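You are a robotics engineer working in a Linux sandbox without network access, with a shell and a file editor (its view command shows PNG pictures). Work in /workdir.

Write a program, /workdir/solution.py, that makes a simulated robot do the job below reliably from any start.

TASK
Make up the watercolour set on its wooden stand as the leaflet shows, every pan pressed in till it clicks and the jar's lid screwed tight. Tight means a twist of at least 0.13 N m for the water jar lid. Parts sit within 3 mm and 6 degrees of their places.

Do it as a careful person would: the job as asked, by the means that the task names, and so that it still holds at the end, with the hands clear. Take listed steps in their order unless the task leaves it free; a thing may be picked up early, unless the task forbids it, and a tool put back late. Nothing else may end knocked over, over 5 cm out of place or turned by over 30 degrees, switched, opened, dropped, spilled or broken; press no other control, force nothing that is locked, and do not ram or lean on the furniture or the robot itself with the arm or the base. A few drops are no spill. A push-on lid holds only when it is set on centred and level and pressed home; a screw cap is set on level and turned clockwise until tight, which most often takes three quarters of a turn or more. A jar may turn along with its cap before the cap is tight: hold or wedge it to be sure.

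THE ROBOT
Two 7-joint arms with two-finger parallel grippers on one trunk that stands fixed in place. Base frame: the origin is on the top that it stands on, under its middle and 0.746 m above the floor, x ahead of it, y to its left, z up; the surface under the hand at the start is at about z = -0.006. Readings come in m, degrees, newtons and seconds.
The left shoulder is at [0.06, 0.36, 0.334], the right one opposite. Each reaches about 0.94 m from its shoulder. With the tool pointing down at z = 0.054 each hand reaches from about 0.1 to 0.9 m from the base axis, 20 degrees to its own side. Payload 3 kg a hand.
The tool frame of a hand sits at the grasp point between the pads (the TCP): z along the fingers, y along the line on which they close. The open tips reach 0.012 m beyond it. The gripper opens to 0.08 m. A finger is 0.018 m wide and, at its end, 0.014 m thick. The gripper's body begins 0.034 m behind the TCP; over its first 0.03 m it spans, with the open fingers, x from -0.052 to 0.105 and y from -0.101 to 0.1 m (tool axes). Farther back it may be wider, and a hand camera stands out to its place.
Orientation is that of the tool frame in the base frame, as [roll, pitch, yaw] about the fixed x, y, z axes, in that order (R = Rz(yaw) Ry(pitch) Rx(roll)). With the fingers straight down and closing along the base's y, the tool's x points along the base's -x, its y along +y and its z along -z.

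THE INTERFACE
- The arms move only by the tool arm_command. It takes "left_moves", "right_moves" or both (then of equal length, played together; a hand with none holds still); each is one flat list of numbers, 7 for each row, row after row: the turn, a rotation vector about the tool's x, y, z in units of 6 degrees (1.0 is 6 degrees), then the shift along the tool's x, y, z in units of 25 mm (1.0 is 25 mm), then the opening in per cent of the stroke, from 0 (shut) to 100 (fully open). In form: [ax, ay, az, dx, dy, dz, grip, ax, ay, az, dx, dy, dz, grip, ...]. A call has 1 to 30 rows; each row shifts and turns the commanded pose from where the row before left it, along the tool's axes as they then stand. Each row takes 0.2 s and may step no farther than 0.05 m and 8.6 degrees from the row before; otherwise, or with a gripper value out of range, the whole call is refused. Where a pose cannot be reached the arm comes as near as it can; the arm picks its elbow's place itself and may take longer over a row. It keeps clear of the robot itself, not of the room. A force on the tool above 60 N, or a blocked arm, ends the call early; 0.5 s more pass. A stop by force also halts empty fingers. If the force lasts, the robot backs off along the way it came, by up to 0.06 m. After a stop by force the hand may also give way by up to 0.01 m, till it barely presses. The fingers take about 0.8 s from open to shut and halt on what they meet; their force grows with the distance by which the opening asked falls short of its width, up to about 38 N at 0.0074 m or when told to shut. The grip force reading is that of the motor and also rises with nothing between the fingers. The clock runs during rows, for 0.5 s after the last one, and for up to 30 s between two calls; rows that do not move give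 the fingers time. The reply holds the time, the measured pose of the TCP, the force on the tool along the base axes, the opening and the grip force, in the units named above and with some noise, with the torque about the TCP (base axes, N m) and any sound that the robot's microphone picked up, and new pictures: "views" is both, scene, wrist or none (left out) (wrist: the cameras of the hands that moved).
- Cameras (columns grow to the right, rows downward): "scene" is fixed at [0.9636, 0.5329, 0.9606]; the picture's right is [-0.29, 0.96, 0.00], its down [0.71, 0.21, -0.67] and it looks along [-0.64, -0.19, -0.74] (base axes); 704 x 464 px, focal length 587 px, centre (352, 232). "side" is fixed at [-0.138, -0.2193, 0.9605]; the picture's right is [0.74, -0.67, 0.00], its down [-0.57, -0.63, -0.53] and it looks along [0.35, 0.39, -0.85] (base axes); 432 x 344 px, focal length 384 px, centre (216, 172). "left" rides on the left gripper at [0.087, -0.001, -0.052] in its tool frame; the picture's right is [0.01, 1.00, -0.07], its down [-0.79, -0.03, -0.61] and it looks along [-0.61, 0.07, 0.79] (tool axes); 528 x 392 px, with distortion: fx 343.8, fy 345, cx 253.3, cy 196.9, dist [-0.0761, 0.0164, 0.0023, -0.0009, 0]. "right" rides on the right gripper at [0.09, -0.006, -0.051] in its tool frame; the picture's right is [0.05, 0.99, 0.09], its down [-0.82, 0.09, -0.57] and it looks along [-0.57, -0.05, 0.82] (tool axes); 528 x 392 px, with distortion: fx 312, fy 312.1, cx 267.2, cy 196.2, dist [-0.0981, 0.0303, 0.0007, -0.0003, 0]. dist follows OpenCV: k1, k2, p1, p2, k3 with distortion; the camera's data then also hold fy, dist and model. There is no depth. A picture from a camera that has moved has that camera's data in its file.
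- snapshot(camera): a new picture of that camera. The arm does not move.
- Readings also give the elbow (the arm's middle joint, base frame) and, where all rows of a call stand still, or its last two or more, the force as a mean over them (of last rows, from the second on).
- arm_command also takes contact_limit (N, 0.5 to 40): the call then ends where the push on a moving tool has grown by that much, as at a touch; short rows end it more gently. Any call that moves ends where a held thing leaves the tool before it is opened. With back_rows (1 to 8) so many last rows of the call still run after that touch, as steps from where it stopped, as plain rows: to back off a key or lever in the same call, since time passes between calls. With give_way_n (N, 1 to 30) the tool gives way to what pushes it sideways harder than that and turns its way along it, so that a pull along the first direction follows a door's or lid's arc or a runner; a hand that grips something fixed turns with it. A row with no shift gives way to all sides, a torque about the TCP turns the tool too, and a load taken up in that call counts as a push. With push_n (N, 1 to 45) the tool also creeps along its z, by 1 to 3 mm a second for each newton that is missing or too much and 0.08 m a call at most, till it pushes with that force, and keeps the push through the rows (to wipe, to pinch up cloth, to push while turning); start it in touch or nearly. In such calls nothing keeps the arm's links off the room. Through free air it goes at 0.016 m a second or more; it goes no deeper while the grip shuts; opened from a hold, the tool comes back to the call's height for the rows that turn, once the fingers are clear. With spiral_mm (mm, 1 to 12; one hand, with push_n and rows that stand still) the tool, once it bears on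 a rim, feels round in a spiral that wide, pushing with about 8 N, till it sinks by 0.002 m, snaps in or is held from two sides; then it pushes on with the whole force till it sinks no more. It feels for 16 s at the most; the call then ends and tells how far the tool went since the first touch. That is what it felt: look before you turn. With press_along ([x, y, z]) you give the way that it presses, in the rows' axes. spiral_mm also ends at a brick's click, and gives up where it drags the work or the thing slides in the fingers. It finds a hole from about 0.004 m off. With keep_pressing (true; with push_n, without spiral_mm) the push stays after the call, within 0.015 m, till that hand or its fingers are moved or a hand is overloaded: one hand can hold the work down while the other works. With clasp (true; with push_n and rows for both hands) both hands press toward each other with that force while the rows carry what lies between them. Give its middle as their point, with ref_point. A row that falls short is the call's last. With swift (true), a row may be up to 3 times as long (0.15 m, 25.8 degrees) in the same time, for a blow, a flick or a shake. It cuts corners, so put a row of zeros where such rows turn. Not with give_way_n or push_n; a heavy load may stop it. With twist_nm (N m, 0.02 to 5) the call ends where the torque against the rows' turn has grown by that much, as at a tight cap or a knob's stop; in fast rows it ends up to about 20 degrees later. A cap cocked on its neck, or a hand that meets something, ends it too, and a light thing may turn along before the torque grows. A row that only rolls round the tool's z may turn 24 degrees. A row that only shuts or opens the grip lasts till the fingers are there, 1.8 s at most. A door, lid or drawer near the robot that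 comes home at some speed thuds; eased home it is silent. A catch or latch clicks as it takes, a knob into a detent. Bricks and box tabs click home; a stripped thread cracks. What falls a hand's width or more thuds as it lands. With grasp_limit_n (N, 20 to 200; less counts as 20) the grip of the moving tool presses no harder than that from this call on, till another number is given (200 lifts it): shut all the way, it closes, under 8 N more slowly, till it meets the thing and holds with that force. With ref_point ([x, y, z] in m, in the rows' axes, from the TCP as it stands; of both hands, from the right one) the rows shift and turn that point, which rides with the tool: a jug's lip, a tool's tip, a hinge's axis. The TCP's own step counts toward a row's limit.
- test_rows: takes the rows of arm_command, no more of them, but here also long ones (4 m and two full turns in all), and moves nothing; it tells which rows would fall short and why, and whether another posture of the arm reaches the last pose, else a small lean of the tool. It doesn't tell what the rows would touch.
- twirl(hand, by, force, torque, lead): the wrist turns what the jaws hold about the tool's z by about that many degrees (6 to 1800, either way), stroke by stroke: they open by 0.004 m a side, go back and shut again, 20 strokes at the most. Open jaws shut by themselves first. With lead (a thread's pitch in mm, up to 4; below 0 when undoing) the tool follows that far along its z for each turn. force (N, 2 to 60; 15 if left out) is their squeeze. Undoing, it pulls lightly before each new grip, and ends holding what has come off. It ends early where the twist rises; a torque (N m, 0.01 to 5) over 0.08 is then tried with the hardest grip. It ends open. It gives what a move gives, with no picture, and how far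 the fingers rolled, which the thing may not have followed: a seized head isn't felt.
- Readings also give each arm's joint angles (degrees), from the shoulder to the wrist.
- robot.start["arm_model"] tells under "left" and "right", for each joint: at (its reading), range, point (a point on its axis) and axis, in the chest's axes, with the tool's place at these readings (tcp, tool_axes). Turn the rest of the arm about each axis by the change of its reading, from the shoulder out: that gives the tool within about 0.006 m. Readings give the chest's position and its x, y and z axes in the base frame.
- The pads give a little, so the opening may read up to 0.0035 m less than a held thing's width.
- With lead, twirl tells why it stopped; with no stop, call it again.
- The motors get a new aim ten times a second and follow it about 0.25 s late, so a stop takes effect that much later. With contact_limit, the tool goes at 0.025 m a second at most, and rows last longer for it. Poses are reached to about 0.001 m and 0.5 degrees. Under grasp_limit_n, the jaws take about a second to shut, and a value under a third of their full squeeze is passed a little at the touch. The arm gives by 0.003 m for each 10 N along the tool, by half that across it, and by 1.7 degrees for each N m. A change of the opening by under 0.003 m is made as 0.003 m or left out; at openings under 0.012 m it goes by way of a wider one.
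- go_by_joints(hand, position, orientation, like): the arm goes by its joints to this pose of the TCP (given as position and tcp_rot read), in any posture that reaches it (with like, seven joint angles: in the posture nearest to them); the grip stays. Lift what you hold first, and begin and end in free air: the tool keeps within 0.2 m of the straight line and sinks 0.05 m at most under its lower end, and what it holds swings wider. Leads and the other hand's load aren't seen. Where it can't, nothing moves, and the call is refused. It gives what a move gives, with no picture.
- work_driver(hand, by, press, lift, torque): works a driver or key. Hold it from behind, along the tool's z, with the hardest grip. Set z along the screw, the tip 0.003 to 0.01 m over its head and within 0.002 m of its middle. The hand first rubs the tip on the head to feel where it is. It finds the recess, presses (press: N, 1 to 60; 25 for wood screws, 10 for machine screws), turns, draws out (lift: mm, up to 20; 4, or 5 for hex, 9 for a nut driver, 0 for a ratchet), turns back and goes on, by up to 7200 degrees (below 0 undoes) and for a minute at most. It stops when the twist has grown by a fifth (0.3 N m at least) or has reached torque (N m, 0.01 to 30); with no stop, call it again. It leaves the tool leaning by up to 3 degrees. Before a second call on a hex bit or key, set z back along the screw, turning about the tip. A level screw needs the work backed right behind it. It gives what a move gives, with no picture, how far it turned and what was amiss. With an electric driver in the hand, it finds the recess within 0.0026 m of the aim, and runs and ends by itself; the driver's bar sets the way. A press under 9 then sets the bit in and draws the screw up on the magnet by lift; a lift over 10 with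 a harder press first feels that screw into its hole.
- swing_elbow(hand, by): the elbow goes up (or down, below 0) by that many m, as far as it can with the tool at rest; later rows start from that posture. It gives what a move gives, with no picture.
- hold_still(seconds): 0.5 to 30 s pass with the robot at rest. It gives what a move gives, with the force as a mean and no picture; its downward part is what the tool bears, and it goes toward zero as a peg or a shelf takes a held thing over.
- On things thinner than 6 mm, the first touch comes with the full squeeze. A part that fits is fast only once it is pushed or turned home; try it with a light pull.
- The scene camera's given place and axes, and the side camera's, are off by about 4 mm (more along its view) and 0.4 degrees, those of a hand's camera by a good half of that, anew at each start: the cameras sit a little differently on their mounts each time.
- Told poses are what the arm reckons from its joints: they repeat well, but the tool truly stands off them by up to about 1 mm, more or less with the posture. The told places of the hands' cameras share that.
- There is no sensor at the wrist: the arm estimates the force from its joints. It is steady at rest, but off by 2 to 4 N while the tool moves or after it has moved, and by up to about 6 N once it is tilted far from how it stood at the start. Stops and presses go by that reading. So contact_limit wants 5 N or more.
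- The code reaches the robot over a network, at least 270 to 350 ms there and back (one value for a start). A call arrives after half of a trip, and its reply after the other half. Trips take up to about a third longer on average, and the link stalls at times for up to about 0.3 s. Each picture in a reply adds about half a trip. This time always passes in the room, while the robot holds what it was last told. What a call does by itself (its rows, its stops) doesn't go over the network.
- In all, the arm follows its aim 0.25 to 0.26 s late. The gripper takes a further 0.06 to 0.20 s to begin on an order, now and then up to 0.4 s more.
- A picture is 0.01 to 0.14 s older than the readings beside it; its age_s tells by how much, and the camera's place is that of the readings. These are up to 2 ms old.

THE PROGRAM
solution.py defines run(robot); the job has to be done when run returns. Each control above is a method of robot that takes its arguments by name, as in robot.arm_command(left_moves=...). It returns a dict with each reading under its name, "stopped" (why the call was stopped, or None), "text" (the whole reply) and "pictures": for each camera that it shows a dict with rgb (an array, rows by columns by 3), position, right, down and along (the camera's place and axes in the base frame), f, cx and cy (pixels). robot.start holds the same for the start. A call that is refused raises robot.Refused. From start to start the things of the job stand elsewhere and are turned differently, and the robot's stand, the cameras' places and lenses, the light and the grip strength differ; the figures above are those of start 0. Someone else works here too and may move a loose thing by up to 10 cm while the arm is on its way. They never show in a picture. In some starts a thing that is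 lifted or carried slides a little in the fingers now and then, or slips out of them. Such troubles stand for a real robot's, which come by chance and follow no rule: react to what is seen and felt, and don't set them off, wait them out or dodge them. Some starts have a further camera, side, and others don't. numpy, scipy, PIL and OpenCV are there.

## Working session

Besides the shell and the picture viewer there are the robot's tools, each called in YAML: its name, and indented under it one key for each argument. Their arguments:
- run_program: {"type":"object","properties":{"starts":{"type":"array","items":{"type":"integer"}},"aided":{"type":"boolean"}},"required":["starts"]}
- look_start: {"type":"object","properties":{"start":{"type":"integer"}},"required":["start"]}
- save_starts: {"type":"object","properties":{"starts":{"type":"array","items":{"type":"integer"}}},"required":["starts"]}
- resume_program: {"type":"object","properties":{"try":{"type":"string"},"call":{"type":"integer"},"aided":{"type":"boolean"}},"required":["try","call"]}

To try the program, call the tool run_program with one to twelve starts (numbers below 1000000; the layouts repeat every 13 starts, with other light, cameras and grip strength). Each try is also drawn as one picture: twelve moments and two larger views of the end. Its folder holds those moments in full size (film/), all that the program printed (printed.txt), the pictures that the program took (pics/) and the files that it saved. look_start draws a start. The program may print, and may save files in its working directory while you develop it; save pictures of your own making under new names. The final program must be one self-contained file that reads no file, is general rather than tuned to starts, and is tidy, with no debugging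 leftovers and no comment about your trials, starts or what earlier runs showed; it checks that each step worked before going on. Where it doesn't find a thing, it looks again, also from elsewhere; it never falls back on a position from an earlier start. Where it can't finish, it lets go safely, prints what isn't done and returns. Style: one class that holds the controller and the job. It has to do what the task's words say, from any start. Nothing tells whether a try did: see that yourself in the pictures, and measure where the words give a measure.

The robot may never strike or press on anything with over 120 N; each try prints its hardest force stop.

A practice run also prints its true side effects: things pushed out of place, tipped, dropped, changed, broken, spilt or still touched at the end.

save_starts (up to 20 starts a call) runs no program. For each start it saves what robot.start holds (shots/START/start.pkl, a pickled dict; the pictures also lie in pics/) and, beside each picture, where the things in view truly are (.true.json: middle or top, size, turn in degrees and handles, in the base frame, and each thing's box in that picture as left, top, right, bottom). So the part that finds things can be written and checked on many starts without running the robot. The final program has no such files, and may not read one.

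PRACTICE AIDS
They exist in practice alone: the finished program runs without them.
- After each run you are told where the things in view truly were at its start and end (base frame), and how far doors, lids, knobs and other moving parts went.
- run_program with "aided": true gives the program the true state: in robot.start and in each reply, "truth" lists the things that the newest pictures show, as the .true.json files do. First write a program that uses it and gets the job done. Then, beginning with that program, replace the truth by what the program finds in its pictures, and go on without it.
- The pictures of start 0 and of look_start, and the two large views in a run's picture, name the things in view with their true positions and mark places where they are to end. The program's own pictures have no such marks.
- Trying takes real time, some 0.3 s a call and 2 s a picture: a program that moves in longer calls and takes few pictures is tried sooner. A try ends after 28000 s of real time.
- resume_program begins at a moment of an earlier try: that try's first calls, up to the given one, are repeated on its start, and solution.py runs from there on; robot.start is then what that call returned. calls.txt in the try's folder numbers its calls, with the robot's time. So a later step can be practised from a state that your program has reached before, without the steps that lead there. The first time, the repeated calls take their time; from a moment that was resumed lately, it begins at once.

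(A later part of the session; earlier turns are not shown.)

```bash
cd /workdir && cat src/60*
```

```text
    # ------------------------------------------------------------ looking

    def view(self, target, distance, sides=SIDES, headings=range(0, 360, 30), leans=(12, 0, 28, -15, 45, 65)):
        """A picture of the target from the handiest pose with a free line of sight, or None; earlier leans are preferred."""
        poses = np.array([viewing(target, distance, heading, lean) for lean in leans for heading in headings])
        around = target + spots((-25, 0, 25), (-25, 0, 25), 15)
        costs = np.repeat(0.4 * np.arange(len(leans)), len(headings))
        costs += [20 * hidden(around, (pose @ LENS)[:3, 3], self.fixtures()).mean() for pose in poses]
        costs += crowding(clearance(apply(poses, gripper_points(STROKE)), 0, self.fixtures() + self.low_things()), 15, 40)
        options = []
        for side in sides:
            efforts, starts = self.best_postures(side, poses[:, None])
            options += [(cost + 1.5 * (side != self.side), side, start) for cost, start in zip(costs + efforts, starts) if cost < 20]
        for _, side, posture in sorted(options, key=lambda option: option[0])[:4]:
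            try:
                self.use(side)
                self.travel(posture)
            except RuntimeError:
                continue
            self.opening[side] = STROKE
            return self.take_picture()
        log('NO VIEW', target, distance, len(options))  #D
        return None

    def survey(self):
        """Raises both hands and takes pictures of the table from high above."""
        for self.side in SIDES:
            self.glide(shift(z=max(400 - self.tool()[Z, 3], 0)) @ self.tool(), pace=40)
        self.use('left')
        pictures = [self.view(np.array([x, y * sign, 0]), 460 / np.cos(np.radians(32 - lean)), [side], [heading * sign], [lean])
                    for side, sign in SIDES.items() for x, y, heading, lean in SURVEY]
        return [picture for picture in pictures if picture]

    def look_around(self, middle, distance):
        """Yields pictures of the table, first of the middle and then ever farther from it."""
        middle, places = middle * [1, 1, 0], spots(range(-100, 501, 200), range(-630, 631, 180), 0)
        for target in [middle, *sorted(places, key=lambda place: norm(place - middle))]:
            picture = self.view(target, distance)
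            if picture:
                yield picture

    def discover(self, finder, pictures, name):
        """What the finder makes of the pictures, with more of them taken for as long as it finds nothing."""
        more = self.look_around(np.array([350.0, 0, 0]), 520)
        while (found := finder(pictures[-8:])) is None:
            new = list(islice(more, 3))
            require(new, f'the {name} is not to be seen')
            pictures += new
        return found

    def calibrate(self, pictures, height_spread, size_spread):
        """Fits the stand's pose and size together with how the hand cameras sit, and finds their colour casts."""
        def mount(values, side):
            return self.mount[side] @ to_pose(values[7:13] if side == 'left' else values[13:19])

        def place(values, picture):
            arm_error = shift(*values[19:].reshape(-1, 3)[[other is picture for other in pictures]][0])
            eye = arm_error @ picture.told @ mount(values, picture.side)
            return moved(inv(eye) @ self.stand @ to_pose(values) @ scaling(self.size + values[6]), STAND_EDGES)

        spread = [5, 5, height_spread, 0, 0, 2, size_spread] + [2, 2, 4, 0.25, 0.25, 0.25] * 2 + [0.4] * 3 * len(pictures)
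        fit = fit_edges(pictures, place, spread, (8, 4, 3, 2), self.things()[1:])
        require(fit.quality > SURE, 'the stand cannot be measured')
        self.stand, self.size = self.stand @ to_pose(fit.values), self.size + fit.values[6]
        self.table = self.stand[Z, 3] - BOARD_HEIGHT * self.size
        self.mount = {side: mount(fit.values, side) for side in SIDES}
        for picture in pictures:
            picture.eye = picture.told @ self.mount[picture.side]
        bare = apply(self.stand, rectangle(shift(z=-BOARD_HEIGHT), *np.add(BOARD, 70), 10)[:, POINT])
        for side in SIDES:
            greys = np.vstack([np.ones((0, 3))] + [colours_at(p, bare) + 1 for p in pictures if p.side == side])
            if len(greys):
                self.cast[side] = np.median(greys / greys.mean(1, keepdims=True), 0) / TABLE_TINT
        log('calib', fit.quality, self.stand[:3, 3], heading_of(self.stand), str(round(self.size, 4)), np.abs(fit.values[19:]).max(), *[to_vector(m) for m in self.mount.values()], *self.cast.values())  #D

    def feel_stand(self):
        """The height of the stand's top, felt with the shut fingers on a bare spot."""
        try:
            self.work = self.hover_over(self.stand @ shift(45, 25), (0, 12, -12, 24), 0, sides=[self.side])
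        except RuntimeError:
            return self.stand[Z, 3]
        self.glide(backed(self.work, 7))
        self.glide(backed(self.work, -7), pace=1, contact_limit=6)
        height = apply(self.tool(), gripper_points(0))[:, Z].min()
        log('felt', height, self.stand[Z, 3])  #D
        self.withdraw()
        return height if abs(height - self.stand[Z, 3]) < 6 else self.stand[Z, 3]

    def measure_stand(self, side):
        """Calibrates a hand's camera on the stand from close by."""
        pictures = []
        outward = heading_of(shift(*self.stand[:3, 3] - SHOULDER[:3, 3] * [1, -SIDES[side], 1]), 3)
        for x, distance, swing, lean in ((0, 260, 0, 25), (-50, 190, 80, 0), (50, 190, -80, 0)):
            headings = outward + swing + np.array([0, -20, 20])
            picture = self.view((self.stand @ shift(x, -25))[:3, 3], distance, [side], headings, (lean, 12, 35, 50))
            if picture:
                before = self.stand
                self.track_stand([picture], 3)
                pictures = pictures * bool(norm(to_vector(inv(before) @ self.stand)) < 10) + [picture]
        if pictures:
            self.calibrate(pictures, 3, 0.005)
            self.stand[Z, 3] = self.feel_stand()
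            self.calibrate(pictures, 0.1, 0.001)

    def track_stand(self, pictures, height_spread=0.4):
        """Brings the stand's pose, and that of the parts on it, up to date with pictures; the first has the wider view."""
        edges, spread, solids = moved(scaling(self.size), STAND_EDGES), (3, 3, height_spread, 0, 0, 1), self.things()[1:]
        fit = fit_pose(pictures, edges, self.stand, spread, solids)
        log('  stand', fit.quality, fit.count, fit.values)  #D
        if fit.quality < SURE:
            angles = heading_of(self.stand) + np.arange(-45, 46, 1.5)
            peaks = scan(pictures[0], edges[::2], shift(*self.stand[:3, 3]), (140, 140), 2, angles, 4)
            fit = max([fit] + [fit_pose(pictures, edges, pose, spread) for _, pose in peaks], key=lambda fit: fit.quality * fit.count)
            log('  STAND AGAIN', fit.quality, fit.count, to_vector(inv(self.stand) @ fit.pose))  #D
        for part in self.parts:
            if self.on_stand(part.pose):
                part.pose = fit.pose @ inv(self.stand) @ part.pose
        self.stand = fit.pose

    def on_stand(self, pose):
        return all(np.abs((inv(self.stand) @ pose)[:2, 3]) < np.multiply(BOARD, self.size / 2))

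    def colours(self, picture, points, solids=()):
        return colours_at(picture, points, solids) / self.cast[picture.side]

    def read_leaflet(self):
        """Lists the parts in the order of the leaflet's steps, each with the seat that its plan gives it."""
        plan = self.easel @ PLAN
        wells = PAN_WELLS[0] + PAN_WELLS[1]
        for distance, swing in ((240, 0), (240, 25), (240, -25), (310, 0)):
            headings = heading_of(self.easel, Y) + swing + np.array([0, -12, 12])
            picture = self.view(plan[:3, 3], distance, SIDES, headings, (-10, -20, 0, 10))
            if not picture:
                continue
            fit = fit_pose([picture], PLAN_EDGES, plan, (8, 8, 5, 1, 1, 1))
            pans, pan_misfit = self.read_colours(picture, fit.pose, wells, spots((-4, 0, 4), (-9, 0, 9), 0), PRINTED)
            sticks, stick_misfit = self.read_colours(picture, fit.pose, NOTCHES, spots(range(-40, 41, 8), [0], 0), STICKS)
            log('leaflet', fit.quality, fit.values, pans, pan_misfit, sticks, stick_misfit)  #D
            if fit.quality > SURE and max(pan_misfit, stick_misfit) < LIKE:
                break
        else:
            raise RuntimeError('the leaflet cannot be read')

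        def add(step, model, colour, place, floor=-WELL_DEPTH):
            kinds = [resized(kind, self.size) for kind in [model] + FALLEN if kind.name == model.name]
            seat = shift(*np.multiply(place, self.size), floor * self.size + kinds[0].half[Z])
            likely = self.stand @ (shift(-320) if model.name == 'pan' else shift(290, -100))
            self.parts.append(Record(name=f'{colour} {model.name}', step=step, model=model, kinds=kinds, kind=kinds[0],
                                     colour=colour, seat=seat, pose=likely, found=False, seated=False, fast=False,
                                     moves=0, setbacks=0))

        for index in PAN_ORDER:
            add(index // 6, PALE_PAN if pans[index] in ('white', 'pink') else PAN, pans[index], wells[index])
        add(2, ERASER, 'pale pink', ERASER_WELL)
        for well in DISH_WELLS:
            add(2, DISH, 'white', well)
        add(2, JAR, 'light blue', JAR_WELL)
        for colour, notch in zip(sticks, NOTCHES):
            add(3, STICKS[colour], colour, notch, NOTCH_FLOOR)
        add(3, LID, 'black', JAR_WELL, LID_FLOOR)

    def read_colours(self, picture, plan, places, patch, names):
        """Which of the colours the plan shows at each of the places, and the worst misfit."""
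        costs = []
        for place in places:
            beside = spots(patch[:, X], np.multiply((-1, 1), patch[:, Y].max() + 13), 0)
            paint, wood = (self.colours(picture, apply(plan @ shift(*place), points)) for points in (patch, beside))
            light = np.median(np.append(wood.mean(1), 100)) / 100
            costs.append([min(misfit(paint / max(light, 0.05), PRINTED[name], 1, 0.2), 1e3) for name in names])
        rows, columns = linear_sum_assignment(costs)
        return [list(names)[column] for column in columns], np.array(costs)[rows, columns].max()

    def misfits(self, parts, kind, picture, pose, solids):
        """How unlike each of the parts' paint the picture is at that pose, going by the light on the floor around it."""
        ring = rectangle(shift(z=-kind.half[Z]), *2 * kind.half[:2] + 24, 8)[:, POINT]
        light = max(np.median(np.append(self.colours(picture, apply(pose, ring)).max(1), 130)) / 130, 0.2) ** 0.7
        paint = self.colours(picture, apply(pose, kind.paint), solids)
        return np.array([misfit(paint, COLOURS[kind.colour or part.colour], light, 0.35) for part in parts])

    def strays(self, kind, picture):
        """Yields poses at which the picture shows something like the kind, lying on whatever is beneath it."""
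        eye, ground = picture.eye[:3, 3], self.things() + self.supports
        floors = self.table + np.arange(34, -0.1, -0.5)
        known = [part.pose[:3, 3] + part.kind.half * UP - eye for part in self.parts if part.found and part.kind.name == kind.name]
        for pose in sightings(picture, kind, self.table + 14, 60 if kind.name == 'pan' else 15):
            ray = pose[:3, 3] + kind.half * UP - eye
            feet = eye + np.outer((floors + 2 * kind.half[Z] - eye[Z]) / ray[Z], ray) - 2 * kind.half * UP
            pose[:3, 3] = feet[np.argmax(np.r_[distances(feet[:-1], ground).min(1) <= 0, True])] + kind.half * UP
            if all(norm(np.cross(ray, top)) / norm(ray) > (13 if kind.fallen else 7) for top in known):
                yield pose

    def leads(self, parts, picture, anywhere):
        """What a picture shows that may be one of the parts, which are of one model: fits with a cost for each part.

        They are looked for upright on the floor that they start on or, with anywhere, lying anyhow on anything.
        """
        upright, fixtures, eye = parts[0].kinds[0], self.fixtures(), picture.eye[:3, 3]
        solids = fixtures + self.things()
        if anywhere:
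            guesses = [(upright, self.stand @ part.seat) for part in parts]
            guesses += [(kind, pose) for kind in parts[0].kinds for pose in self.strays(kind, picture)]
        else:
            count = 3 * sum(part.kind.name == upright.name for part in self.parts) + 8
            guesses = [(upright, pose) for pose in sightings(picture, upright, self.table + upright.floor, count)]
        found = []
        for kind, pose in guesses:
            if (distances(pose[:3, 3], solids + self.mirages).min() < -4
                    or self.misfits(parts, kind, picture, pose, ()).min() > 3 * LIKE):
                continue
            near = norm(pose[:3, 3] - eye) < 360
            if near or kind.long:
                fit = locate([picture], kind, pose, solids, 10 * anywhere)
            else:
                fit = fit_pose([picture], kind.contour, pose, (3, 3, 2, 0, 0, 4), solids)
            if fit.quality > SURE and fit.shown > 0.45:
                fit.kind, fit.near, misfits = kind, near, self.misfits(parts, kind, picture, fit.pose, fixtures)
                doubt = 25 * (1 - fit.quality) + 10 * (1 - fit.shown) + 3 * kind.fallen + tilt_of(fit.pose) / 10
                fit.costs = np.where(misfits < LIKE, misfits + doubt, np.inf)
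                fit.pose[:3, 3] = eye + (fit.pose[:3, 3] - eye) * (pose[Z, 3] - eye[Z]) / (fit.pose[Z, 3] - eye[Z])
                found += [fit] * bool(np.isfinite(fit.costs).any())
        return found

    def follow_up(self, parts, pictures, limit, anywhere):
        """Takes close looks at what the pictures suggest, and shares out what costs under the limit among the parts."""
        def straying(fit):
            """The cost of lying away from the other pans, which all start on one tray."""
            pans = seen + [part for part in self.parts if part.found and part.kind.name == 'pan']
            way = norm(fit.pose[:2, 3] - np.median([pan.pose[:2, 3] for pan in pans], 0))
            return np.clip(way / 10 - 18, 0, 12) if kind.name == 'pan' and not self.supports else 0

        kind = parts[0].kinds[0]
        leads = sorted((lead for picture in pictures for lead in self.leads(parts, picture, anywhere)),
                       key=lambda lead: lead.costs.min())
        seen, chosen, best = [], {}, np.full(len(parts), limit)
        for _ in range(6):
            leads = [lead for lead in leads if (lead.costs < best - 2).any()]
            if not leads:
                break
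            first = target = leads[0].pose[:3, 3]
            places = np.array([lead.pose[:3, 3] for lead in leads[:2 * len(parts) - 1]])
            for _ in range(2):
                target = places[norm(places - target, axis=1) < 130].mean(0)
            picture = self.view(target, 205 + 4 * len(parts) + kind.half[X] / 2)
            leads = [lead for lead in leads if norm(lead.pose[:3, 3] - first) > 15]
            for new in self.leads(parts, picture, anywhere) if picture else []:
                if new.near and all(new.costs.min() < old.costs.min() for old in seen if overlap(kind, old.pose, new.pose)):
                    seen = [old for old in seen if not overlap(kind, old.pose, new.pose)] + [new]
            costs = np.minimum([fit.costs + straying(fit) for fit in seen] + [np.full(len(parts), limit)] * len(parts), 100).T
            best = costs[linear_sum_assignment(costs)]
            chosen = {i: seen[k] for i, k in zip(*linear_sum_assignment(costs)) if k < len(seen)}
            settled = [fit.pose for fit in seen if fit.shown > 0.9 and fit.costs.min() < 10]
            leads = [lead for lead in leads if not any(overlap(kind, pose, lead.pose) for pose in settled)]
        for i, fit in chosen.items():
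            parts[i].kind, parts[i].pose, parts[i].found = fit.kind, fit.pose, True
            log('found', parts[i].name, fit.pose[:3, 3], round(heading_of(fit.pose)), 'q', fit.quality, fit.shown, 'cost', fit.costs[i], np.sort(fit.costs)[:2], 'FALLEN' * fit.kind.fallen, fit.kind.half, tilt_of(fit.pose))  #D

    def search(self, parts, pictures):
        """Finds parts of one model in the pictures or, failing that, in more and more of them; at last a poor likeness will do."""
        def missing():
            return [part for part in parts if not part.found]

        for limit in (14.0, 22.0):
            if missing():
                self.follow_up(missing(), pictures, limit, False)
        more, pictures = self.look_around(min(parts, key=lambda part: part.found).pose[:3, 3], 300), list(pictures)
        for count, limit in ((5, 12.0), (100, 17.0), (0, 30.0)):
            if missing():
                self.follow_up(missing(), pictures, limit, True)
            some = islice(more, count)
            while missing() and (picture := next(some, None)):
                pictures.append(picture)
                self.follow_up(missing(), [picture], limit, True)
        if missing():
            raise LookupError(f'the {missing()[0].name} is not to be seen')

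    def support_of(self, parts, margin):
        """The frame in the middle of the top of what the parts lie on, and that as a solid."""
        middle = np.median([part.pose[:3, 3] for part in parts], 0)
        poses = sorted((part.pose for part in parts), key=lambda pose: norm(pose[:3, 3] - middle))
        frame = shift(*poses[0][:2, 3], self.table + parts[0].kind.floor) @ turn(Z, heading_of(poses[0]))
        places = apply(inv(frame), [pose[:3, 3] for pose in poses])[:, :2]
        places = places[norm(places, axis=1) < 160]
        frame = frame @ shift(*(places.min(0) + places.max(0)) / 2)
        return frame, solid(frame @ shift(z=-20), (*np.ptp(places, axis=0) / 2 + margin, 20))

    def take_stock(self):
        """Finds the stand, the leaflet and all the parts."""
        pictures = self.survey()
        self.stand, self.size = self.discover(find_stand, pictures, 'stand')
        self.calibrate(pictures, 5, 0.02)
        self.easel = self.discover(lambda some: find_easel(some, self.stand, self.table), pictures, 'leaflet')
        log('easel', (inv(self.stand) @ self.easel)[:3, 3], heading_of(inv(self.stand) @ self.easel), norm(self.easel[:3, X]))  #D
        for side in (self.side, OTHER[self.side]):
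            self.measure_stand(side)
        self.read_leaflet()
        for picture in pictures:
            picture.eye = picture.told @ self.mount[picture.side]
        for model in (PENCIL, WASH_BRUSH, ROUND_BRUSH, JAR, DISH, ERASER, LID, PAN, PALE_PAN):
            self.search([part for part in self.parts if part.model is model], pictures)
        tray, tray_solid = self.support_of([part for part in self.parts if part.kind.name == 'pan'], (35, 35))
        rack, rack_solid = self.support_of([part for part in self.parts if part.kind.long], (55, 20))
        self.supports = [tray_solid, rack_solid]
        self.rails = [solid(rack @ shift(x * self.size, z=-15), (5, 65, 20)) for x in (-50, 50)]
        self.bare_spots = [np.r_[part.pose[:2, 3], self.table] for part in self.parts if not part.kind.floor] + [tray[:3, 3]]
```

```bash
cd /workdir && cat src/70* src/80*
```

```text
    # ------------------------------------------------------------ planning

    def efforts(self, side, tools, openings, part=None):
        """The cost of bringing the fingers to each of the tool poses, and the posture to hover in before it."""
        tracks = np.stack([backed(tools, way) for way in (HOVER, 60, 20, 0)], 1)
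        costs = 5 * (1 + tools[:, Z, Z])
        things, fixtures = self.things(part) + PLATES, self.fixtures() + padded(FEET['left'] + FEET['right'], 10)
        for i, (track, opening) in enumerate(zip(tracks, openings)):
            points = gripper_points(opening)
            margins, points = 4 * (points[:, Z] < -30), apply(track, points)
            costs[i] += crowding((points[..., Z] - margins).min() - self.table, -2, 0)
            costs[i] += crowding((distances(points, things) - margins[:, None]).min((0, 1)), -1, 5).sum()
            costs[i] += crowding(distances(points, fixtures).min(), 2, 20)
            costs[i] += sum(6 / (1 + (norm(to_vector(inv(pose) @ track[-1])) / 12) ** 2) for hand, pose in self.balked if hand == side)
        starts, clear = np.zeros((len(tools), 7)), np.isfinite(costs)
        if clear.any():
            more, starts[clear] = self.best_postures(side, tracks[clear][:, [0, 2, 3]])
            costs[clear] += more
        return costs, starts

    def hover_over(self, place, leans, opening, part=None, sides=SIDES, sweep=(0,)):
        """Takes a hand over a place and returns the tool pose that has its fingertips there, with room for a sweep of turns."""
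        tools = np.array([place @ tips_at(0, heading, lean, over=(-8 * np.sign(lean), 0, 11))
                          for lean in leans for heading in range(0, 360, 30 // len(sweep))])
        options = []
        for side in sides:
            costs, starts = zip(*(self.efforts(side, tools @ turn(Z, angle), [opening] * len(tools), part) for angle in sweep))
            costs = np.max(costs, 0) + np.nan_to_num(np.abs(starts[-1] - starts[0]).max(1)) / 100 + 1.5 * (side != self.side)
            options += [(cost, side, tool, start) for cost, tool, start in zip(costs, tools, starts[0])]
        cost, side, tool, start = min(options, key=lambda option: option[0])
        require(np.isfinite(cost), 'no hand gets there')
        self.head_for(side, start, tool)
        self.opening[side] = opening
        return tool

    def head_for(self, side, posture, tool):
        """Takes an arm to the posture in which it hovers before the tool pose."""
        self.venture = side, tool
        self.use(side)
        self.travel(posture)

    def grips_at(self, part, spot=None):
        """The ways to hold the part at a spot, or else in its seat, with their costs."""
        kind, found = part.kind, []
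        for hold in kind.holds:
            pose = shift(z=hold.short) @ self.stand @ part.seat if spot is None else spot
            grips = np.array([tips_at(hold.tips * self.size - kind.half[Z], *angles, hold.roll) for angles in hold.turns])
            widths = np.array([hold.width * self.size if hold.width else 2 * kind.half[X if heading % 180 else Y]
                               for heading, _ in hold.turns])
            for side in SIDES:
                costs, starts = self.efforts(side, pose @ grips, widths + LET_GO, part)
                found += [Record(cost=cost + hold.cost, side=side, hold=hold, heading=heading, lean=lean, grip=grip, width=width,
                                 posture=start, spot=spot) for (heading, lean), grip, width, cost, start
                          in zip(hold.turns, grips, widths, costs, starts) if np.isfinite(cost)]
        return found

    def best_move(self, kind, takes, puts):
        """The cheapest pair of a grip to take a part with and one to put it down with that are the same hold on it."""
        moves = [Record(cost=take.cost + put.cost + 0.7 * (take.side != self.side), take=take, put=put)
                 for take in takes for put in puts if take.lean == put.lean and take.side == put.side
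                 and take.hold is put.hold and (take.heading - put.heading) % kind.symmetry == 0]
        return min(moves, key=lambda move: move.cost, default=Record(cost=np.inf))

    def waysides(self, part, tipped=0):
        """Yields poses in which the part can be set down on a bare spot, tipped toward its base by that angle."""
        half, others = part.kind.half, self.things(part) + self.fixtures()
        shape = spots(np.linspace(-half[X], half[X], 21), np.linspace(-half[Y], half[Y], 7), 0)
        for spot in [(self.stand @ shift(65 * self.size, 25 * self.size))[:3, 3]] + self.bare_spots:
            for heading in SQUARELY if part.kind.fallen else [0]:
                pose = shift(*spot) @ turn(Z, heading_of(self.stand) + heading)
                if distances(apply(pose, shape) + (0, 0, 7), others).min() > 5:
                    pose = pose @ turn(Y, -tipped)
                    yield shift(z=np.abs(pose[Z, :3]) @ half) @ pose

    def plan(self, part):
        """The next move for a part: onto its base if it has fallen, else to its seat; or to a spot on the way to that."""
        kind, takes = part.kind, self.grips_at(part, part.pose)
        if kind.fallen:
            puts = [put for pose in islice(self.waysides(part, 70), 12) for put in self.grips_at(part, pose)]
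        else:
            puts = self.grips_at(part)
        require(takes and puts, f'no hand gets at the {part.name}')
        best = self.best_move(kind, takes, puts)
        for pose in self.waysides(part):
            if best.cost > 4 + min(take.cost for take in takes) + min(put.cost for put in puts):
                there = self.grips_at(part, pose)
                move = self.best_move(kind, takes, there)
                move.cost += self.best_move(kind, there, puts).cost + 2
                best = min(best, move, key=lambda option: option.cost)
        require(np.isfinite(best.cost), f'no hand can bring the {part.name} to its place')
        log('PLAN', part.name, best.take.side, best.take.heading, best.put.heading, 'lean', best.take.lean, 'tips', round(best.take.hold.tips, 1), best.take.hold.roll, 'cost', best.take.cost, best.put.cost, None if best.put.spot is None else best.put.spot[:3, 3], best.take.posture.round(), best.put.posture.round())  #D
        return best

    # ------------------------------------------------------------ handling

    def inspect(self, part, pictures):
        """Brings a part's pose up to date with a picture from the hover and maybe a closer one, and checks its seat."""
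        kind = part.kind
        if self.on_stand(part.pose):
            self.track_stand(pictures)
        solids = self.things(part) + self.fixtures()
        fit = fit_pose(pictures, kind.edges, part.pose, (4, 3, 0, 0, 0, 2) if kind.long else (3, 3, 2, 0, 0, 4), solids)
        if len(pictures) > 1:
            tilted = fit_pose(pictures, kind.edges, fit.pose, (2, 2, 2.5, 0 if kind.long else 5, 5, 2), solids)
            log('  tilt', fit.quality, tilted.quality, tilted.values)  #D
            if tilted.quality > fit.quality + (0.2 if kind.long else 0.03) and tilt_of(inv(fit.pose) @ tilted.pose) > 4:
                fit = tilted
        last = fit_pose(pictures[-1:], kind.edges, fit.pose, (0.3, 0.3, 0, 0, 0, 0), solids)
        unlike = min(self.misfits([part], picture, fit.pose, solids)[0] for picture in pictures)
        part.found, part.seated = last.quality > 0.7 * SURE and fit.shown > 0.25 and unlike < LIKE, False
        log('  track', part.name, part.found, 'q', fit.quality, last.quality, 'shown', fit.shown, 'col', unlike, fit.values, fit.pose[:3, 3])  #D
        if not part.found:
            self.mirages.append(solid(part.pose, pad=0 if self.on_stand(part.pose) else 6))
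        require(part.found, f'the {part.name} is no longer there')
        part.pose = fit.pose
        off = inv(self.stand @ part.seat) @ part.pose
        twist = 0 if kind.round else (heading_of(off) + kind.symmetry / 2) % kind.symmetry - kind.symmetry / 2
        part.seated = norm(off[:2, 3]) < 2.2 and -4 < off[Z, 3] < 2 + (kind.name == 'pan') and max(abs(twist), tilt_of(off)) < 4
        if self.on_stand(part.pose) and len(pictures) > 1: log('  SEAT', part.name, part.seated, to_vector(off))  #D

    def arrive(self, *goals, **options):
        self.nudge(*goals, **options)
        require(norm(to_vector(inv(self.tool()) @ goals[-1])) < 3.5, 'the hand does not get there')

    def withdraw(self):
        """Draws the hand back from its work."""
        self.glide(*(backed(self.work, way) for way in (20, HOVER) if way == HOVER or self.tool()[Z, 3] < self.work[Z, 3] + way))
        self.work = None

    def check_held(self):
        require(self.width() > 4, f'the {self.held.name} slipped out of the fingers')

    def take(self, part, move):
        """Looks at the part from close by and, unless it turns out to be in its seat, grips it and lifts it."""
        part.pose = part.pose @ turn(Z, move.take.heading - move.put.heading)
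        grip, width = move.put.grip, move.put.width
        self.use(move.take.side)
        self.travel(move.take.posture)
        self.opening[self.side] = min(width + 14, STROKE)
        pictures = [self.take_picture()]
        self.inspect(part, pictures)
        self.work = part.pose @ grip
        self.arrive(backed(self.work, 20))
        self.inspect(part, pictures + [self.take_picture()])
        self.work = part.pose @ grip
        if not part.seated:
            for slack in (14, 8, LET_GO):
                self.opening[self.side] = min(width + slack, STROKE)
                if distances(apply(backed(self.work, 2), gripper_points(width + slack)), self.things(part) + self.fixtures()).min() > 1:
                    break
            self.arrive(self.work, pace=4, contact_limit=9)
            self.set_opening(0)
            require(-4 < self.width() - width < 2, f'the {part.name} is not squarely in the fingers')
            self.hold = inv(self.tool()) @ part.pose
            askew = to_vector(self.hold @ grip)
            self.hold = shift(*self.hold[:3, 3] * [1, 0, 1]) @ turn(Y, askew[4]) @ inv(shift(*-grip[:3, 3]) @ grip)
            self.held = part
            log('  gripped', self.width() - width, askew)  #D
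            self.take_picture()  #D
        self.withdraw()

    def put(self, posture, spot):
        """Carries what is held to its seat, lined up by sight, or to a spot; lowers it until it bears and lets go."""
        part = self.held
        self.check_held()
        self.travel(posture)
        pictures = []
        for way in (20, 8):
            self.check_held()
            if spot is None:
                pictures.append(self.take_picture())
                self.track_stand(pictures)
            self.work = (self.stand @ part.seat if spot is None else spot) @ inv(self.hold)
            if way == 20:
                self.arrive(backed(self.work, HOVER), backed(self.work, way))
        for aside in ((0, 0), (1, 0), (-1, 0), (0, 0.8), (0, -0.8), (2.2, 0), (-2.2, 0), (0, 0)):
            aim = shift(*apply(turn(Z, heading_of(self.work, Y) - 90), [(*aside, 0)])[0]) @ self.work
            self.nudge(backed(aim, 8), pace=4, contact_limit=7)
            self.nudge(backed(aim, 7), backed(aim, -1.5), pace=1.2, contact_limit=7)
            self.check_held()
            log('  INSERT', part.name, aside, self.tool()[:3, 3] - self.work[:3, 3], self.force())  #D
            if spot is not None or self.tool()[Z, 3] - self.work[Z, 3] < self.leeway:
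                break
        self.let_go()
        return part

    def let_go(self):
        """Eases off and opens the fingers just clear of what they hold."""
        self.held.pose = self.work @ self.hold
        self.aim[self.side] = shift(z=self.tool()[Z, 3] - self.aim[self.side][Z, 3]) @ self.aim[self.side]
        self.set_opening(self.width() + LET_GO + 1)
        self.held = None

    def leave(self, part):
        """Draws the hand back from a part and inspects that on the way."""
        self.glide(backed(self.work, 20), pace=8)
        self.opening[self.side] = min(self.opening[self.side] + 24, STROKE)
        close = self.take_picture()
        self.withdraw()
        self.inspect(part, [self.take_picture(), close])

    def heard_click(self):
        return any('snap' in sound or 'click' in sound for sound in self.sounds)

    def press(self, part):
        """Presses a pan home with the shut fingers, harder and harder until it clicks."""
        top = self.stand @ part.seat @ shift(z=part.kind.half[Z] + 1)
        self.work = self.hover_over(top, range(0, 360, 30), LEANS, 0, part, SIDES)
        self.arrive(backed(self.work, 20), backed(self.work, 5))
        self.nudge(backed(self.work, 3), backed(self.work, -3), pace=2)
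        for force in PRESSES:
            if not self.heard_click():
                self.glide(shift(*0.12 * self.force()[:2], (abs(self.force()[Z]) - force) / 3.2) @ self.aim[self.side], pace=2)
        log('  PRESSED', part.name, self.heard_click(), self.force(), self.tool()[:3, 3] - self.work[:3, 3], 180 - tilt_of(self.work))  #D
        self.glide(backed(self.work, 2), pace=5)
        self.leave(part)
        require(self.heard_click(), f'the {part.name} does not click')

    def tighten(self, part):
        """Screws the lid down on the jar, which its square well keeps from turning."""
        kind = part.kind
        place = shift(*part.pose[:3, 3]) @ shift(z=kind.holds[0].tips - kind.half[Z])
        self.work = self.hover_over(place, range(0, 360, 30), [0], 2 * kind.half[X] + 10, part, SIDES)
        self.arrive(backed(self.work, 20))
        self.take_picture()  #D
        self.arrive(self.work, pace=4, contact_limit=9)
        for by in (60, 100, 720, 90):  #D
            reply = self.call('twirl', hand=self.side, by=by, force=20, torque=TIGHT, lead=3)  #D
            log(reply['text'])  #D
            self.aim[self.side] = self.tool()  #D
            self.opening[self.side] = self.width()  #D
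            self.take_picture()  #D
        self.work = self.tool()
        self.leave(part)

    def recover(self, move):
        """Gets the hand free and clear after a mishap; what it still holds goes back to where it came from."""
        if self.held and self.width() > 4:
            try:
                if self.work is not None:
                    self.withdraw()
                self.put(move.take.posture, self.held.pose)
            except RuntimeError:
                pass
        if self.held and self.width() > 4:
            self.nudge(shift(z=self.table - self.tool()[Z, 3]) @ self.tool(), pace=4, contact_limit=7)
            self.work, self.held.found = self.tool(), False
            self.let_go()
        elif self.held:
            self.held.pose, self.held.found, self.held = self.tool(), False, None
        elif self.work is not None and self.opening[self.side] < self.width() - 2:
            self.set_opening(self.width() + LET_GO + 1)
        if self.work is not None:
            self.withdraw()

    def install(self, part):
        """Brings a part to its place and makes it fast there, trying again after each mishap."""
        self.sounds.clear()
        self.mirages.clear()
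        for _ in range(10):
            dump(self)  #D
            move = None
            try:
                if not part.found:
                    self.search([part], [])
                if not part.seated:
                    move = self.plan(part)
                    self.take(part, move)
                if self.held:
                    self.leeway = 2.2 + (part.kind.name == 'pan') + move.put.hold.short
                    self.leave(self.put(move.put.posture, move.spot))
                if part.seated and part.kind.name == 'pan' and not self.heard_click():
                    self.press(part)
                if part.seated and part.kind.name == 'lid':
                    self.tighten(part)
                if part.seated:
                    part.done = True
                    return
            except RuntimeError as trouble:
                log('TROUBLE', trouble)  #D
                if part.found and (self.width() > 4 or not self.held):
                    self.balked += [(self.side, self.work)] if self.work is not None else [
                        (self.side, (self.stand @ part.seat if self.held else part.pose) @ move.put.grip)] if move else []
                self.recover(move)
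        raise RuntimeError(f'the {part.name} could not be fitted')

    def run(self):
        self.take_stock()
        for part in self.parts:
            self.install(part)
```

```bash
cd /workdir && ls exp && cat exp/logger.py exp/full.py exp/rest.py exp/twist.py && cat dev.py ev.py lg.py chk.py
```

```text
full.py
lib0.py
logger.py
probe.py
probe2.py
rest.py
stock.py
survey.py
twist.py

import pickle, time, traceback
_LOG = open('log.txt', 'w')
_T0 = time.time()
_SHOTS = []
def log(*a):
    _LOG.write(' '.join(np.array2string(np.asarray(x), precision=2, suppress_small=True, max_line_width=300) if isinstance(x, (np.ndarray, np.floating, float)) else str(x) for x in a) + '\n'); _LOG.flush()
class Spy:
    def __init__(s, robot):
        s.r = robot; s.start = robot.start; s.Refused = robot.Refused; s.n = 0; s.truth = robot.start.get('truth')
    def __getattr__(s, name):
        def f(**k):
            s.n += 1
            side = k.get('hand') or ('left' if 'left_moves' in k else 'right')
            o = {a: (np.round(b, 3).tolist() if isinstance(b, (list, float)) else b) for a, b in k.items() if not a.endswith('_moves') and a not in ('hand', 'orientation', 'like', 'position')}
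            try:
                r = getattr(s.r, name)(**k)
            except s.r.Refused as e:
                log(f'  #{s.n} REFUSED', name, side, np.round(k.get('position', 0), 3), np.round(k.get('like', 0)), e); raise
            x = {a: b for a, b in r.items() if not a.startswith(('left_', 'right_', 'chest', 'stopped in')) and a not in ('text', 'pictures', 'clock', 'truth', 'stops so far') and b is not None and 'allow' not in a}
            if 'clock' in r:
                q = np.array(r[side + '_joint angles'])
                log(f"  #{s.n} {r['clock']:.0f}s/{time.time()-_T0:.0f}", name[:5], side[0], np.array(r[side + '_position']) * 1000, np.round(r[side + '_tcp_rot']), 'F', np.round(r[side + '_contact_force']), 'w', round(r[side + '_gripper_width'] * 1000, 1),
                    *(['q', q.round(), 'dq', round(np.abs(q - k['like']).max())] if 'like' in k else []), o or '', x or '')
            else: log(f'  #{s.n}', name, o, x)
            if r.get('pictures'):
                s.truth = r.get('truth')
                with open('shots.pkl', 'ab') as fh: pickle.dump(dict(r, n=s.n), fh)
            return r
        return f
def dump(j, name='state.pkl'):
    with open(name, 'ab') as fh: pickle.dump(dict({k: v for k, v in vars(j).items() if k not in ('robot', 'state')}, n=j.robot.n, state={k: v for k, v in j.state.items() if k not in ('pictures', 'text')}), fh)
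def resumed(robot, run, n):
    S = []
    with open(f'/workdir/runs/{run}/state.pkl', 'rb') as f:
        while True:
            try: S.append(pickle.load(f))
            except EOFError: break
    s = [s for s in S if s['n'] <= n][-1]
    j = WatercolourJob(Spy(robot)); j.robot.n = n
    j.__dict__.update({k: v for k, v in s.items() if k not in ('state', 'n', 'aim')})
    return j
def run(robot):
    j = WatercolourJob(Spy(robot))
    try: j.run()
    except Exception: log(traceback.format_exc())
    dump(j)
def run(robot):
    j = WatercolourJob(Spy(robot))
    try:
        j.take_stock()
        for p in j.parts[12:]:
            try: j.install(p)
            except RuntimeError as e: log('FAILED', e)
    except Exception: log(traceback.format_exc())
    dump(j)
def run(robot):
    j = resumed(robot, '014_start12', 298); j.side='right'
    def tz(): 
        r=robot.hold_still(seconds=0.6); return r['right_ft_torque'][2], r['right_tcp_rot'][2], r.get('heard')
    def stand():
        p=j.take_picture(); f=fit_pose([p],moved(scaling(j.size),STAND_EDGES),j.stand,(3,3,.4,0,0,1),j.things()[1:]); log('STAND',f.quality,f.values)
    try:
        j.opening['right']=56
        home=shift(413.2,-204.6,62.5)@tool_pose((0,0,0),-30)
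        j.glide(home); stand()
        for k in range(14):
            r=j.call('twirl',hand='right',by=60,force=20,torque=0.2,lead=3)
            j.aim['right']=j.tool(); home[2,3]-=0.5*r['fingers rolled']/60
            j.glide(home)
            if r['stopped']: break
        stand()
        for rep in range(2):
            j.set_opening(0); j.glide(); out=[tz()]
            for k in range(14):
                j.glide(j.aim['right']@turn(Z,1.5)); out.append(tz())
            log('RAMP',[(round(a-out[0][0],2),round(out[0][1]-b,1)) for a,b,c in out],set(j.sounds))
            j.set_opening(56); j.glide(home); stand()
    except Exception: log(traceback.format_exc())
import glob,pickle,json
exec(''.join(open(f).read() for f in sorted(glob.glob('/workdir/src/*.py'))))
def replies(run):
    out=[]
    with open(f'/workdir/runs/{run}/shots.pkl','rb') as f:
        while True:
            try: r=pickle.load(f)
            except EOFError: return out
            out+=r if isinstance(r,list) else [r]
def toolpose(r,side):
    P=shift(*np.multiply(r[side+'_position'],1000));P[:3,:3]=Rotation.from_euler('xyz',r[side+'_tcp_rot'],degrees=True).as_matrix();return P
def load(run,mount={}):
    out=[]
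    for r in replies(run):
        for side,d in r['pictures'].items():
            if side in SIDES:
                p=make_picture(d,side,toolpose(r,side),r[side+'_gripper_width']*1000,mount.get(side,np.eye(4)));p.n=r.get('n');p.truth=r.get('truth');out.append(p)
    return out
def truth(i):
    T={}
    for j in(i%13,i%13+13):
      for f in glob.glob(f'/workdir/shots/{j}/pics/*.true.json'):
        for t in json.load(open(f))['things']:
            T[(t['name'],tuple(np.round(t['centre'],2)) if 'dish' in t['name'] else 0)]=t
    return list(T.values())
def draw(p,edges,size=300,pad=12,solids=(),reach=2):
    v=match_edges(p,moved(inv(p.eye),edges),reach,solids); q=v.pixels[v.shown]
    if not len(q): return np.zeros((size,size,3),np.uint8)
    c=(q.min(0)+q.max(0))/2;k=size/((q.max(0)-q.min(0)).max()+2*pad)
    im=cv2.warpAffine((255*(p.rgb[...,::-1]/255)**.75*(.6+.4*p.free[...,None])).astype(np.uint8),np.c_[np.eye(2)*k,size/2-k*c],(size,size),flags=2)
    for a,b,w in zip(q,v.found[v.shown],v.weights[v.shown]):
        cv2.circle(im,tuple(np.round((a-c)*k+size/2).astype(int)),1,(0,255,0) if w>.5 and norm(a-b)<1 else (0,0,255),-1)
    return im
def sheet(ims,cols,out='/workdir/v/a.png'):
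    H=max(i.shape[0] for i in ims);W=max(i.shape[1] for i in ims)
    M=np.zeros((H*-(-len(ims)//cols),W*cols,3),np.uint8)
    for k,i in enumerate(ims): M[k//cols*H:k//cols*H+i.shape[0],k%cols*W:k%cols*W+i.shape[1]]=i
    cv2.imwrite(out,M)
np.set_printoptions(precision=2,suppress=True,linewidth=200)
def log(*a): print(*a)
def job(run,k=-1):
    """offline job object from a dumped state"""
    S=[]
    with open(f'/workdir/runs/{run}/state.pkl','rb') as f:
        while True:
            try:S.append(pickle.load(f))
            except EOFError:break
    j=WatercolourJob.__new__(WatercolourJob);j.__dict__.update(S[k]);return j
def pic_before(r,P,key,which=0):
    n=open(f'/workdir/runs/{r}/log.txt').readlines()
    k=[i for i,l in enumerate(n) if key in l][which];k=int([l for l in n[:k] if l.startswith('  #') and 'wrist' in l][-1].split()[0][1:]);return [p for p in P if p.n==k][0]
import re
def states(run):
    S=[]
    with open(f'/workdir/runs/{run}/state.pkl','rb') as f:
        while True:
            try:S.append(pickle.load(f))
            except EOFError:return S
def events(run,key):
    """for each log line matching key: job state before it, the line, and the pictures taken so far"""
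    S=states(run);P={p.n:p for p in load(run,S[-1]['mount'])};pics=[]
    for l in open(f'/workdir/runs/{run}/log.txt'):
        if l.startswith('  #') and 'wrist' in l and int(l.split()[0][1:]) in P: pics.append(P[int(l.split()[0][1:])])
        if re.search(key,l):
            j=WatercolourJob.__new__(WatercolourJob);j.__dict__.update(pickle.loads(pickle.dumps([s for s in S if s['n']<pics[-1].n][-1])))
            yield j,l,pics[:]
"""compact event list of runs"""
import sys,re
for r in sys.argv[1:]:
    print('==',r);o='';t=0
    for l in open(r+'/log.txt'):
        l=re.sub(r'\s+',' ',l).replace('[ ','[').replace(' ]',']').strip();w=l.split()
        if l.startswith('#'):
            m=re.match(r'#(\d+) (\d+)s',l)
            if m:n,t=m.groups()
            if 'REFUSED' in l:o+=' refused'
            if 'left the tool' in l:o+=' DROP'
        elif l.startswith('PLAN'):
            m=re.match(r'PLAN (.*) (l|r)\w+ (\d+) (\d+) lean (\S+) tips (\S+) (\S+) cost \S+ \S+ (N|\[)',l);print(o);o=f'#{n} {t}s {m[1][-10:]} {m[2]}{m[5]}'+(' t'+m[6])*(m[6] in('10.5','36.5'))+' VIA'*(m[8]=='[')
        elif l.startswith('gripped'):o+=' g'+w[1]
        elif l.startswith('INSERT'):o+=' i'+re.findall(r'\[(.*?)\]',l)[0].split()[2][:4]
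        elif l.startswith('SEAT'):
            v=[float(x) for x in re.findall(r'\[(.*?)\]',l)[0].split()];o+=(' ok' if 'True' in l else ' OFF')+'('+','.join(f'{x:.1f}' for x in v[:3])+''.join(f',{x:.0f}' for x in v[3:] if 'True' not in l)+')'
        elif l.startswith('PRESSED'):o+=(' click' if 'True' in l else ' NOCLICK')+re.findall(r'\[(.*?)\]',l)[0].split()[2][:2]
        elif l.startswith(('TROUBLE','FAILED','Traceback','STAND AG','NO VIEW','TWIRL')) or 'Error' in l:o+=' <'+l.replace('TROUBLE ','').replace('the ','')[:60]+'>'
        elif l.startswith('found') and o.startswith('#'):o+=' found'+str([round(float(x)) for x in re.findall(r'\[(.*?)\]',l)[0].split()])+f' c{float(w[w.index("cost")+1]):.0f}'
    print(o,'END',t)
import sys,re
r,key=sys.argv[1:3];a,b=map(int,sys.argv[3:5]);w=int(sys.argv[5]) if len(sys.argv)>5 else 0
L=open(f'runs/{r}/log.txt').read().splitlines()
k=[i for i,l in enumerate(L) if re.search(key,l)][w]
for l in L[max(k-a,0):k+b+1]:
    l=re.sub(r'\s+',' ',l);l=re.sub(r'(\d)\.(?=[ \]])',r'\1',l).replace('[ ','[').replace(' ]',']').replace("{'views': 'wrist'}",'PIC').replace("'contact_limit': ",'cl').replace('arm_c ','')
    l=re.sub(r's/\d+','s',l);l=re.sub(r"\{'stopped': .stopped in (row \d+) \(\w+ hand\): the force on the tool changed.*",r'STOP \1',l)
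    print(l[:230])
from dev import *
import sys
names='blue yellow black pink white grey red green teal orange brown purple'.split()
def true_parts(i):
    L=truth(i);T={t['name']:t for t in L};ks=[k for k,n in enumerate(names) if n+' paint pan' in T]
    G=np.linalg.lstsq([[1,k%4,k//4] for k in ks],[np.array(T[names[k]+' paint pan']['centre'])*1000 for k in ks])[0]
    out=[(n+' pan',shift(*(G[0]+G[1]*(k%4)+G[2]*(k//4)))@turn(Z,T['blue paint pan']['yaw'])) for k,n in enumerate(names)]
    N={'block eraser':'pale pink eraser','mixing dish':'white dish','square water jar':'light blue jar','yellow sketching pencil':'yellow pencil','blue wash brush':'blue wash brush','red round brush':'red round brush'}
    return out+[(N[t['name']],shift(*np.array(t['centre'])*1000)@turn(Z,t['yaw'])) for t in L if t['name'] in N]
if __name__=='__main__':
  for r in sys.argv[1:]:
    r=r.split('/')[-1];j=job(r,0);T=true_parts(int(r.split('start')[1]));o=[];e=[]
    for p in j.parts:
        c=[t for n,t in T if n==p.name]
        if not p.found:o.append(p.name+' MISSING')
        elif c:
            d=min((to_vector(inv(t)@p.pose) for t in c),key=lambda d:norm(d[:3]));s=p.kind.symmetry;a=0 if p.kind.round else (d[5]+s/2)%s-s/2
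            if p.kind.long:d[0]/=3
            e.append(np.abs(np.r_[d[:3],a]))
            if norm(d[:3])>3.5 or abs(a)>3:o.append(f'{p.name} {d[:3].round(1)} {a:.0f}')
    print(r,np.median(e,0) if e else '',o)
```

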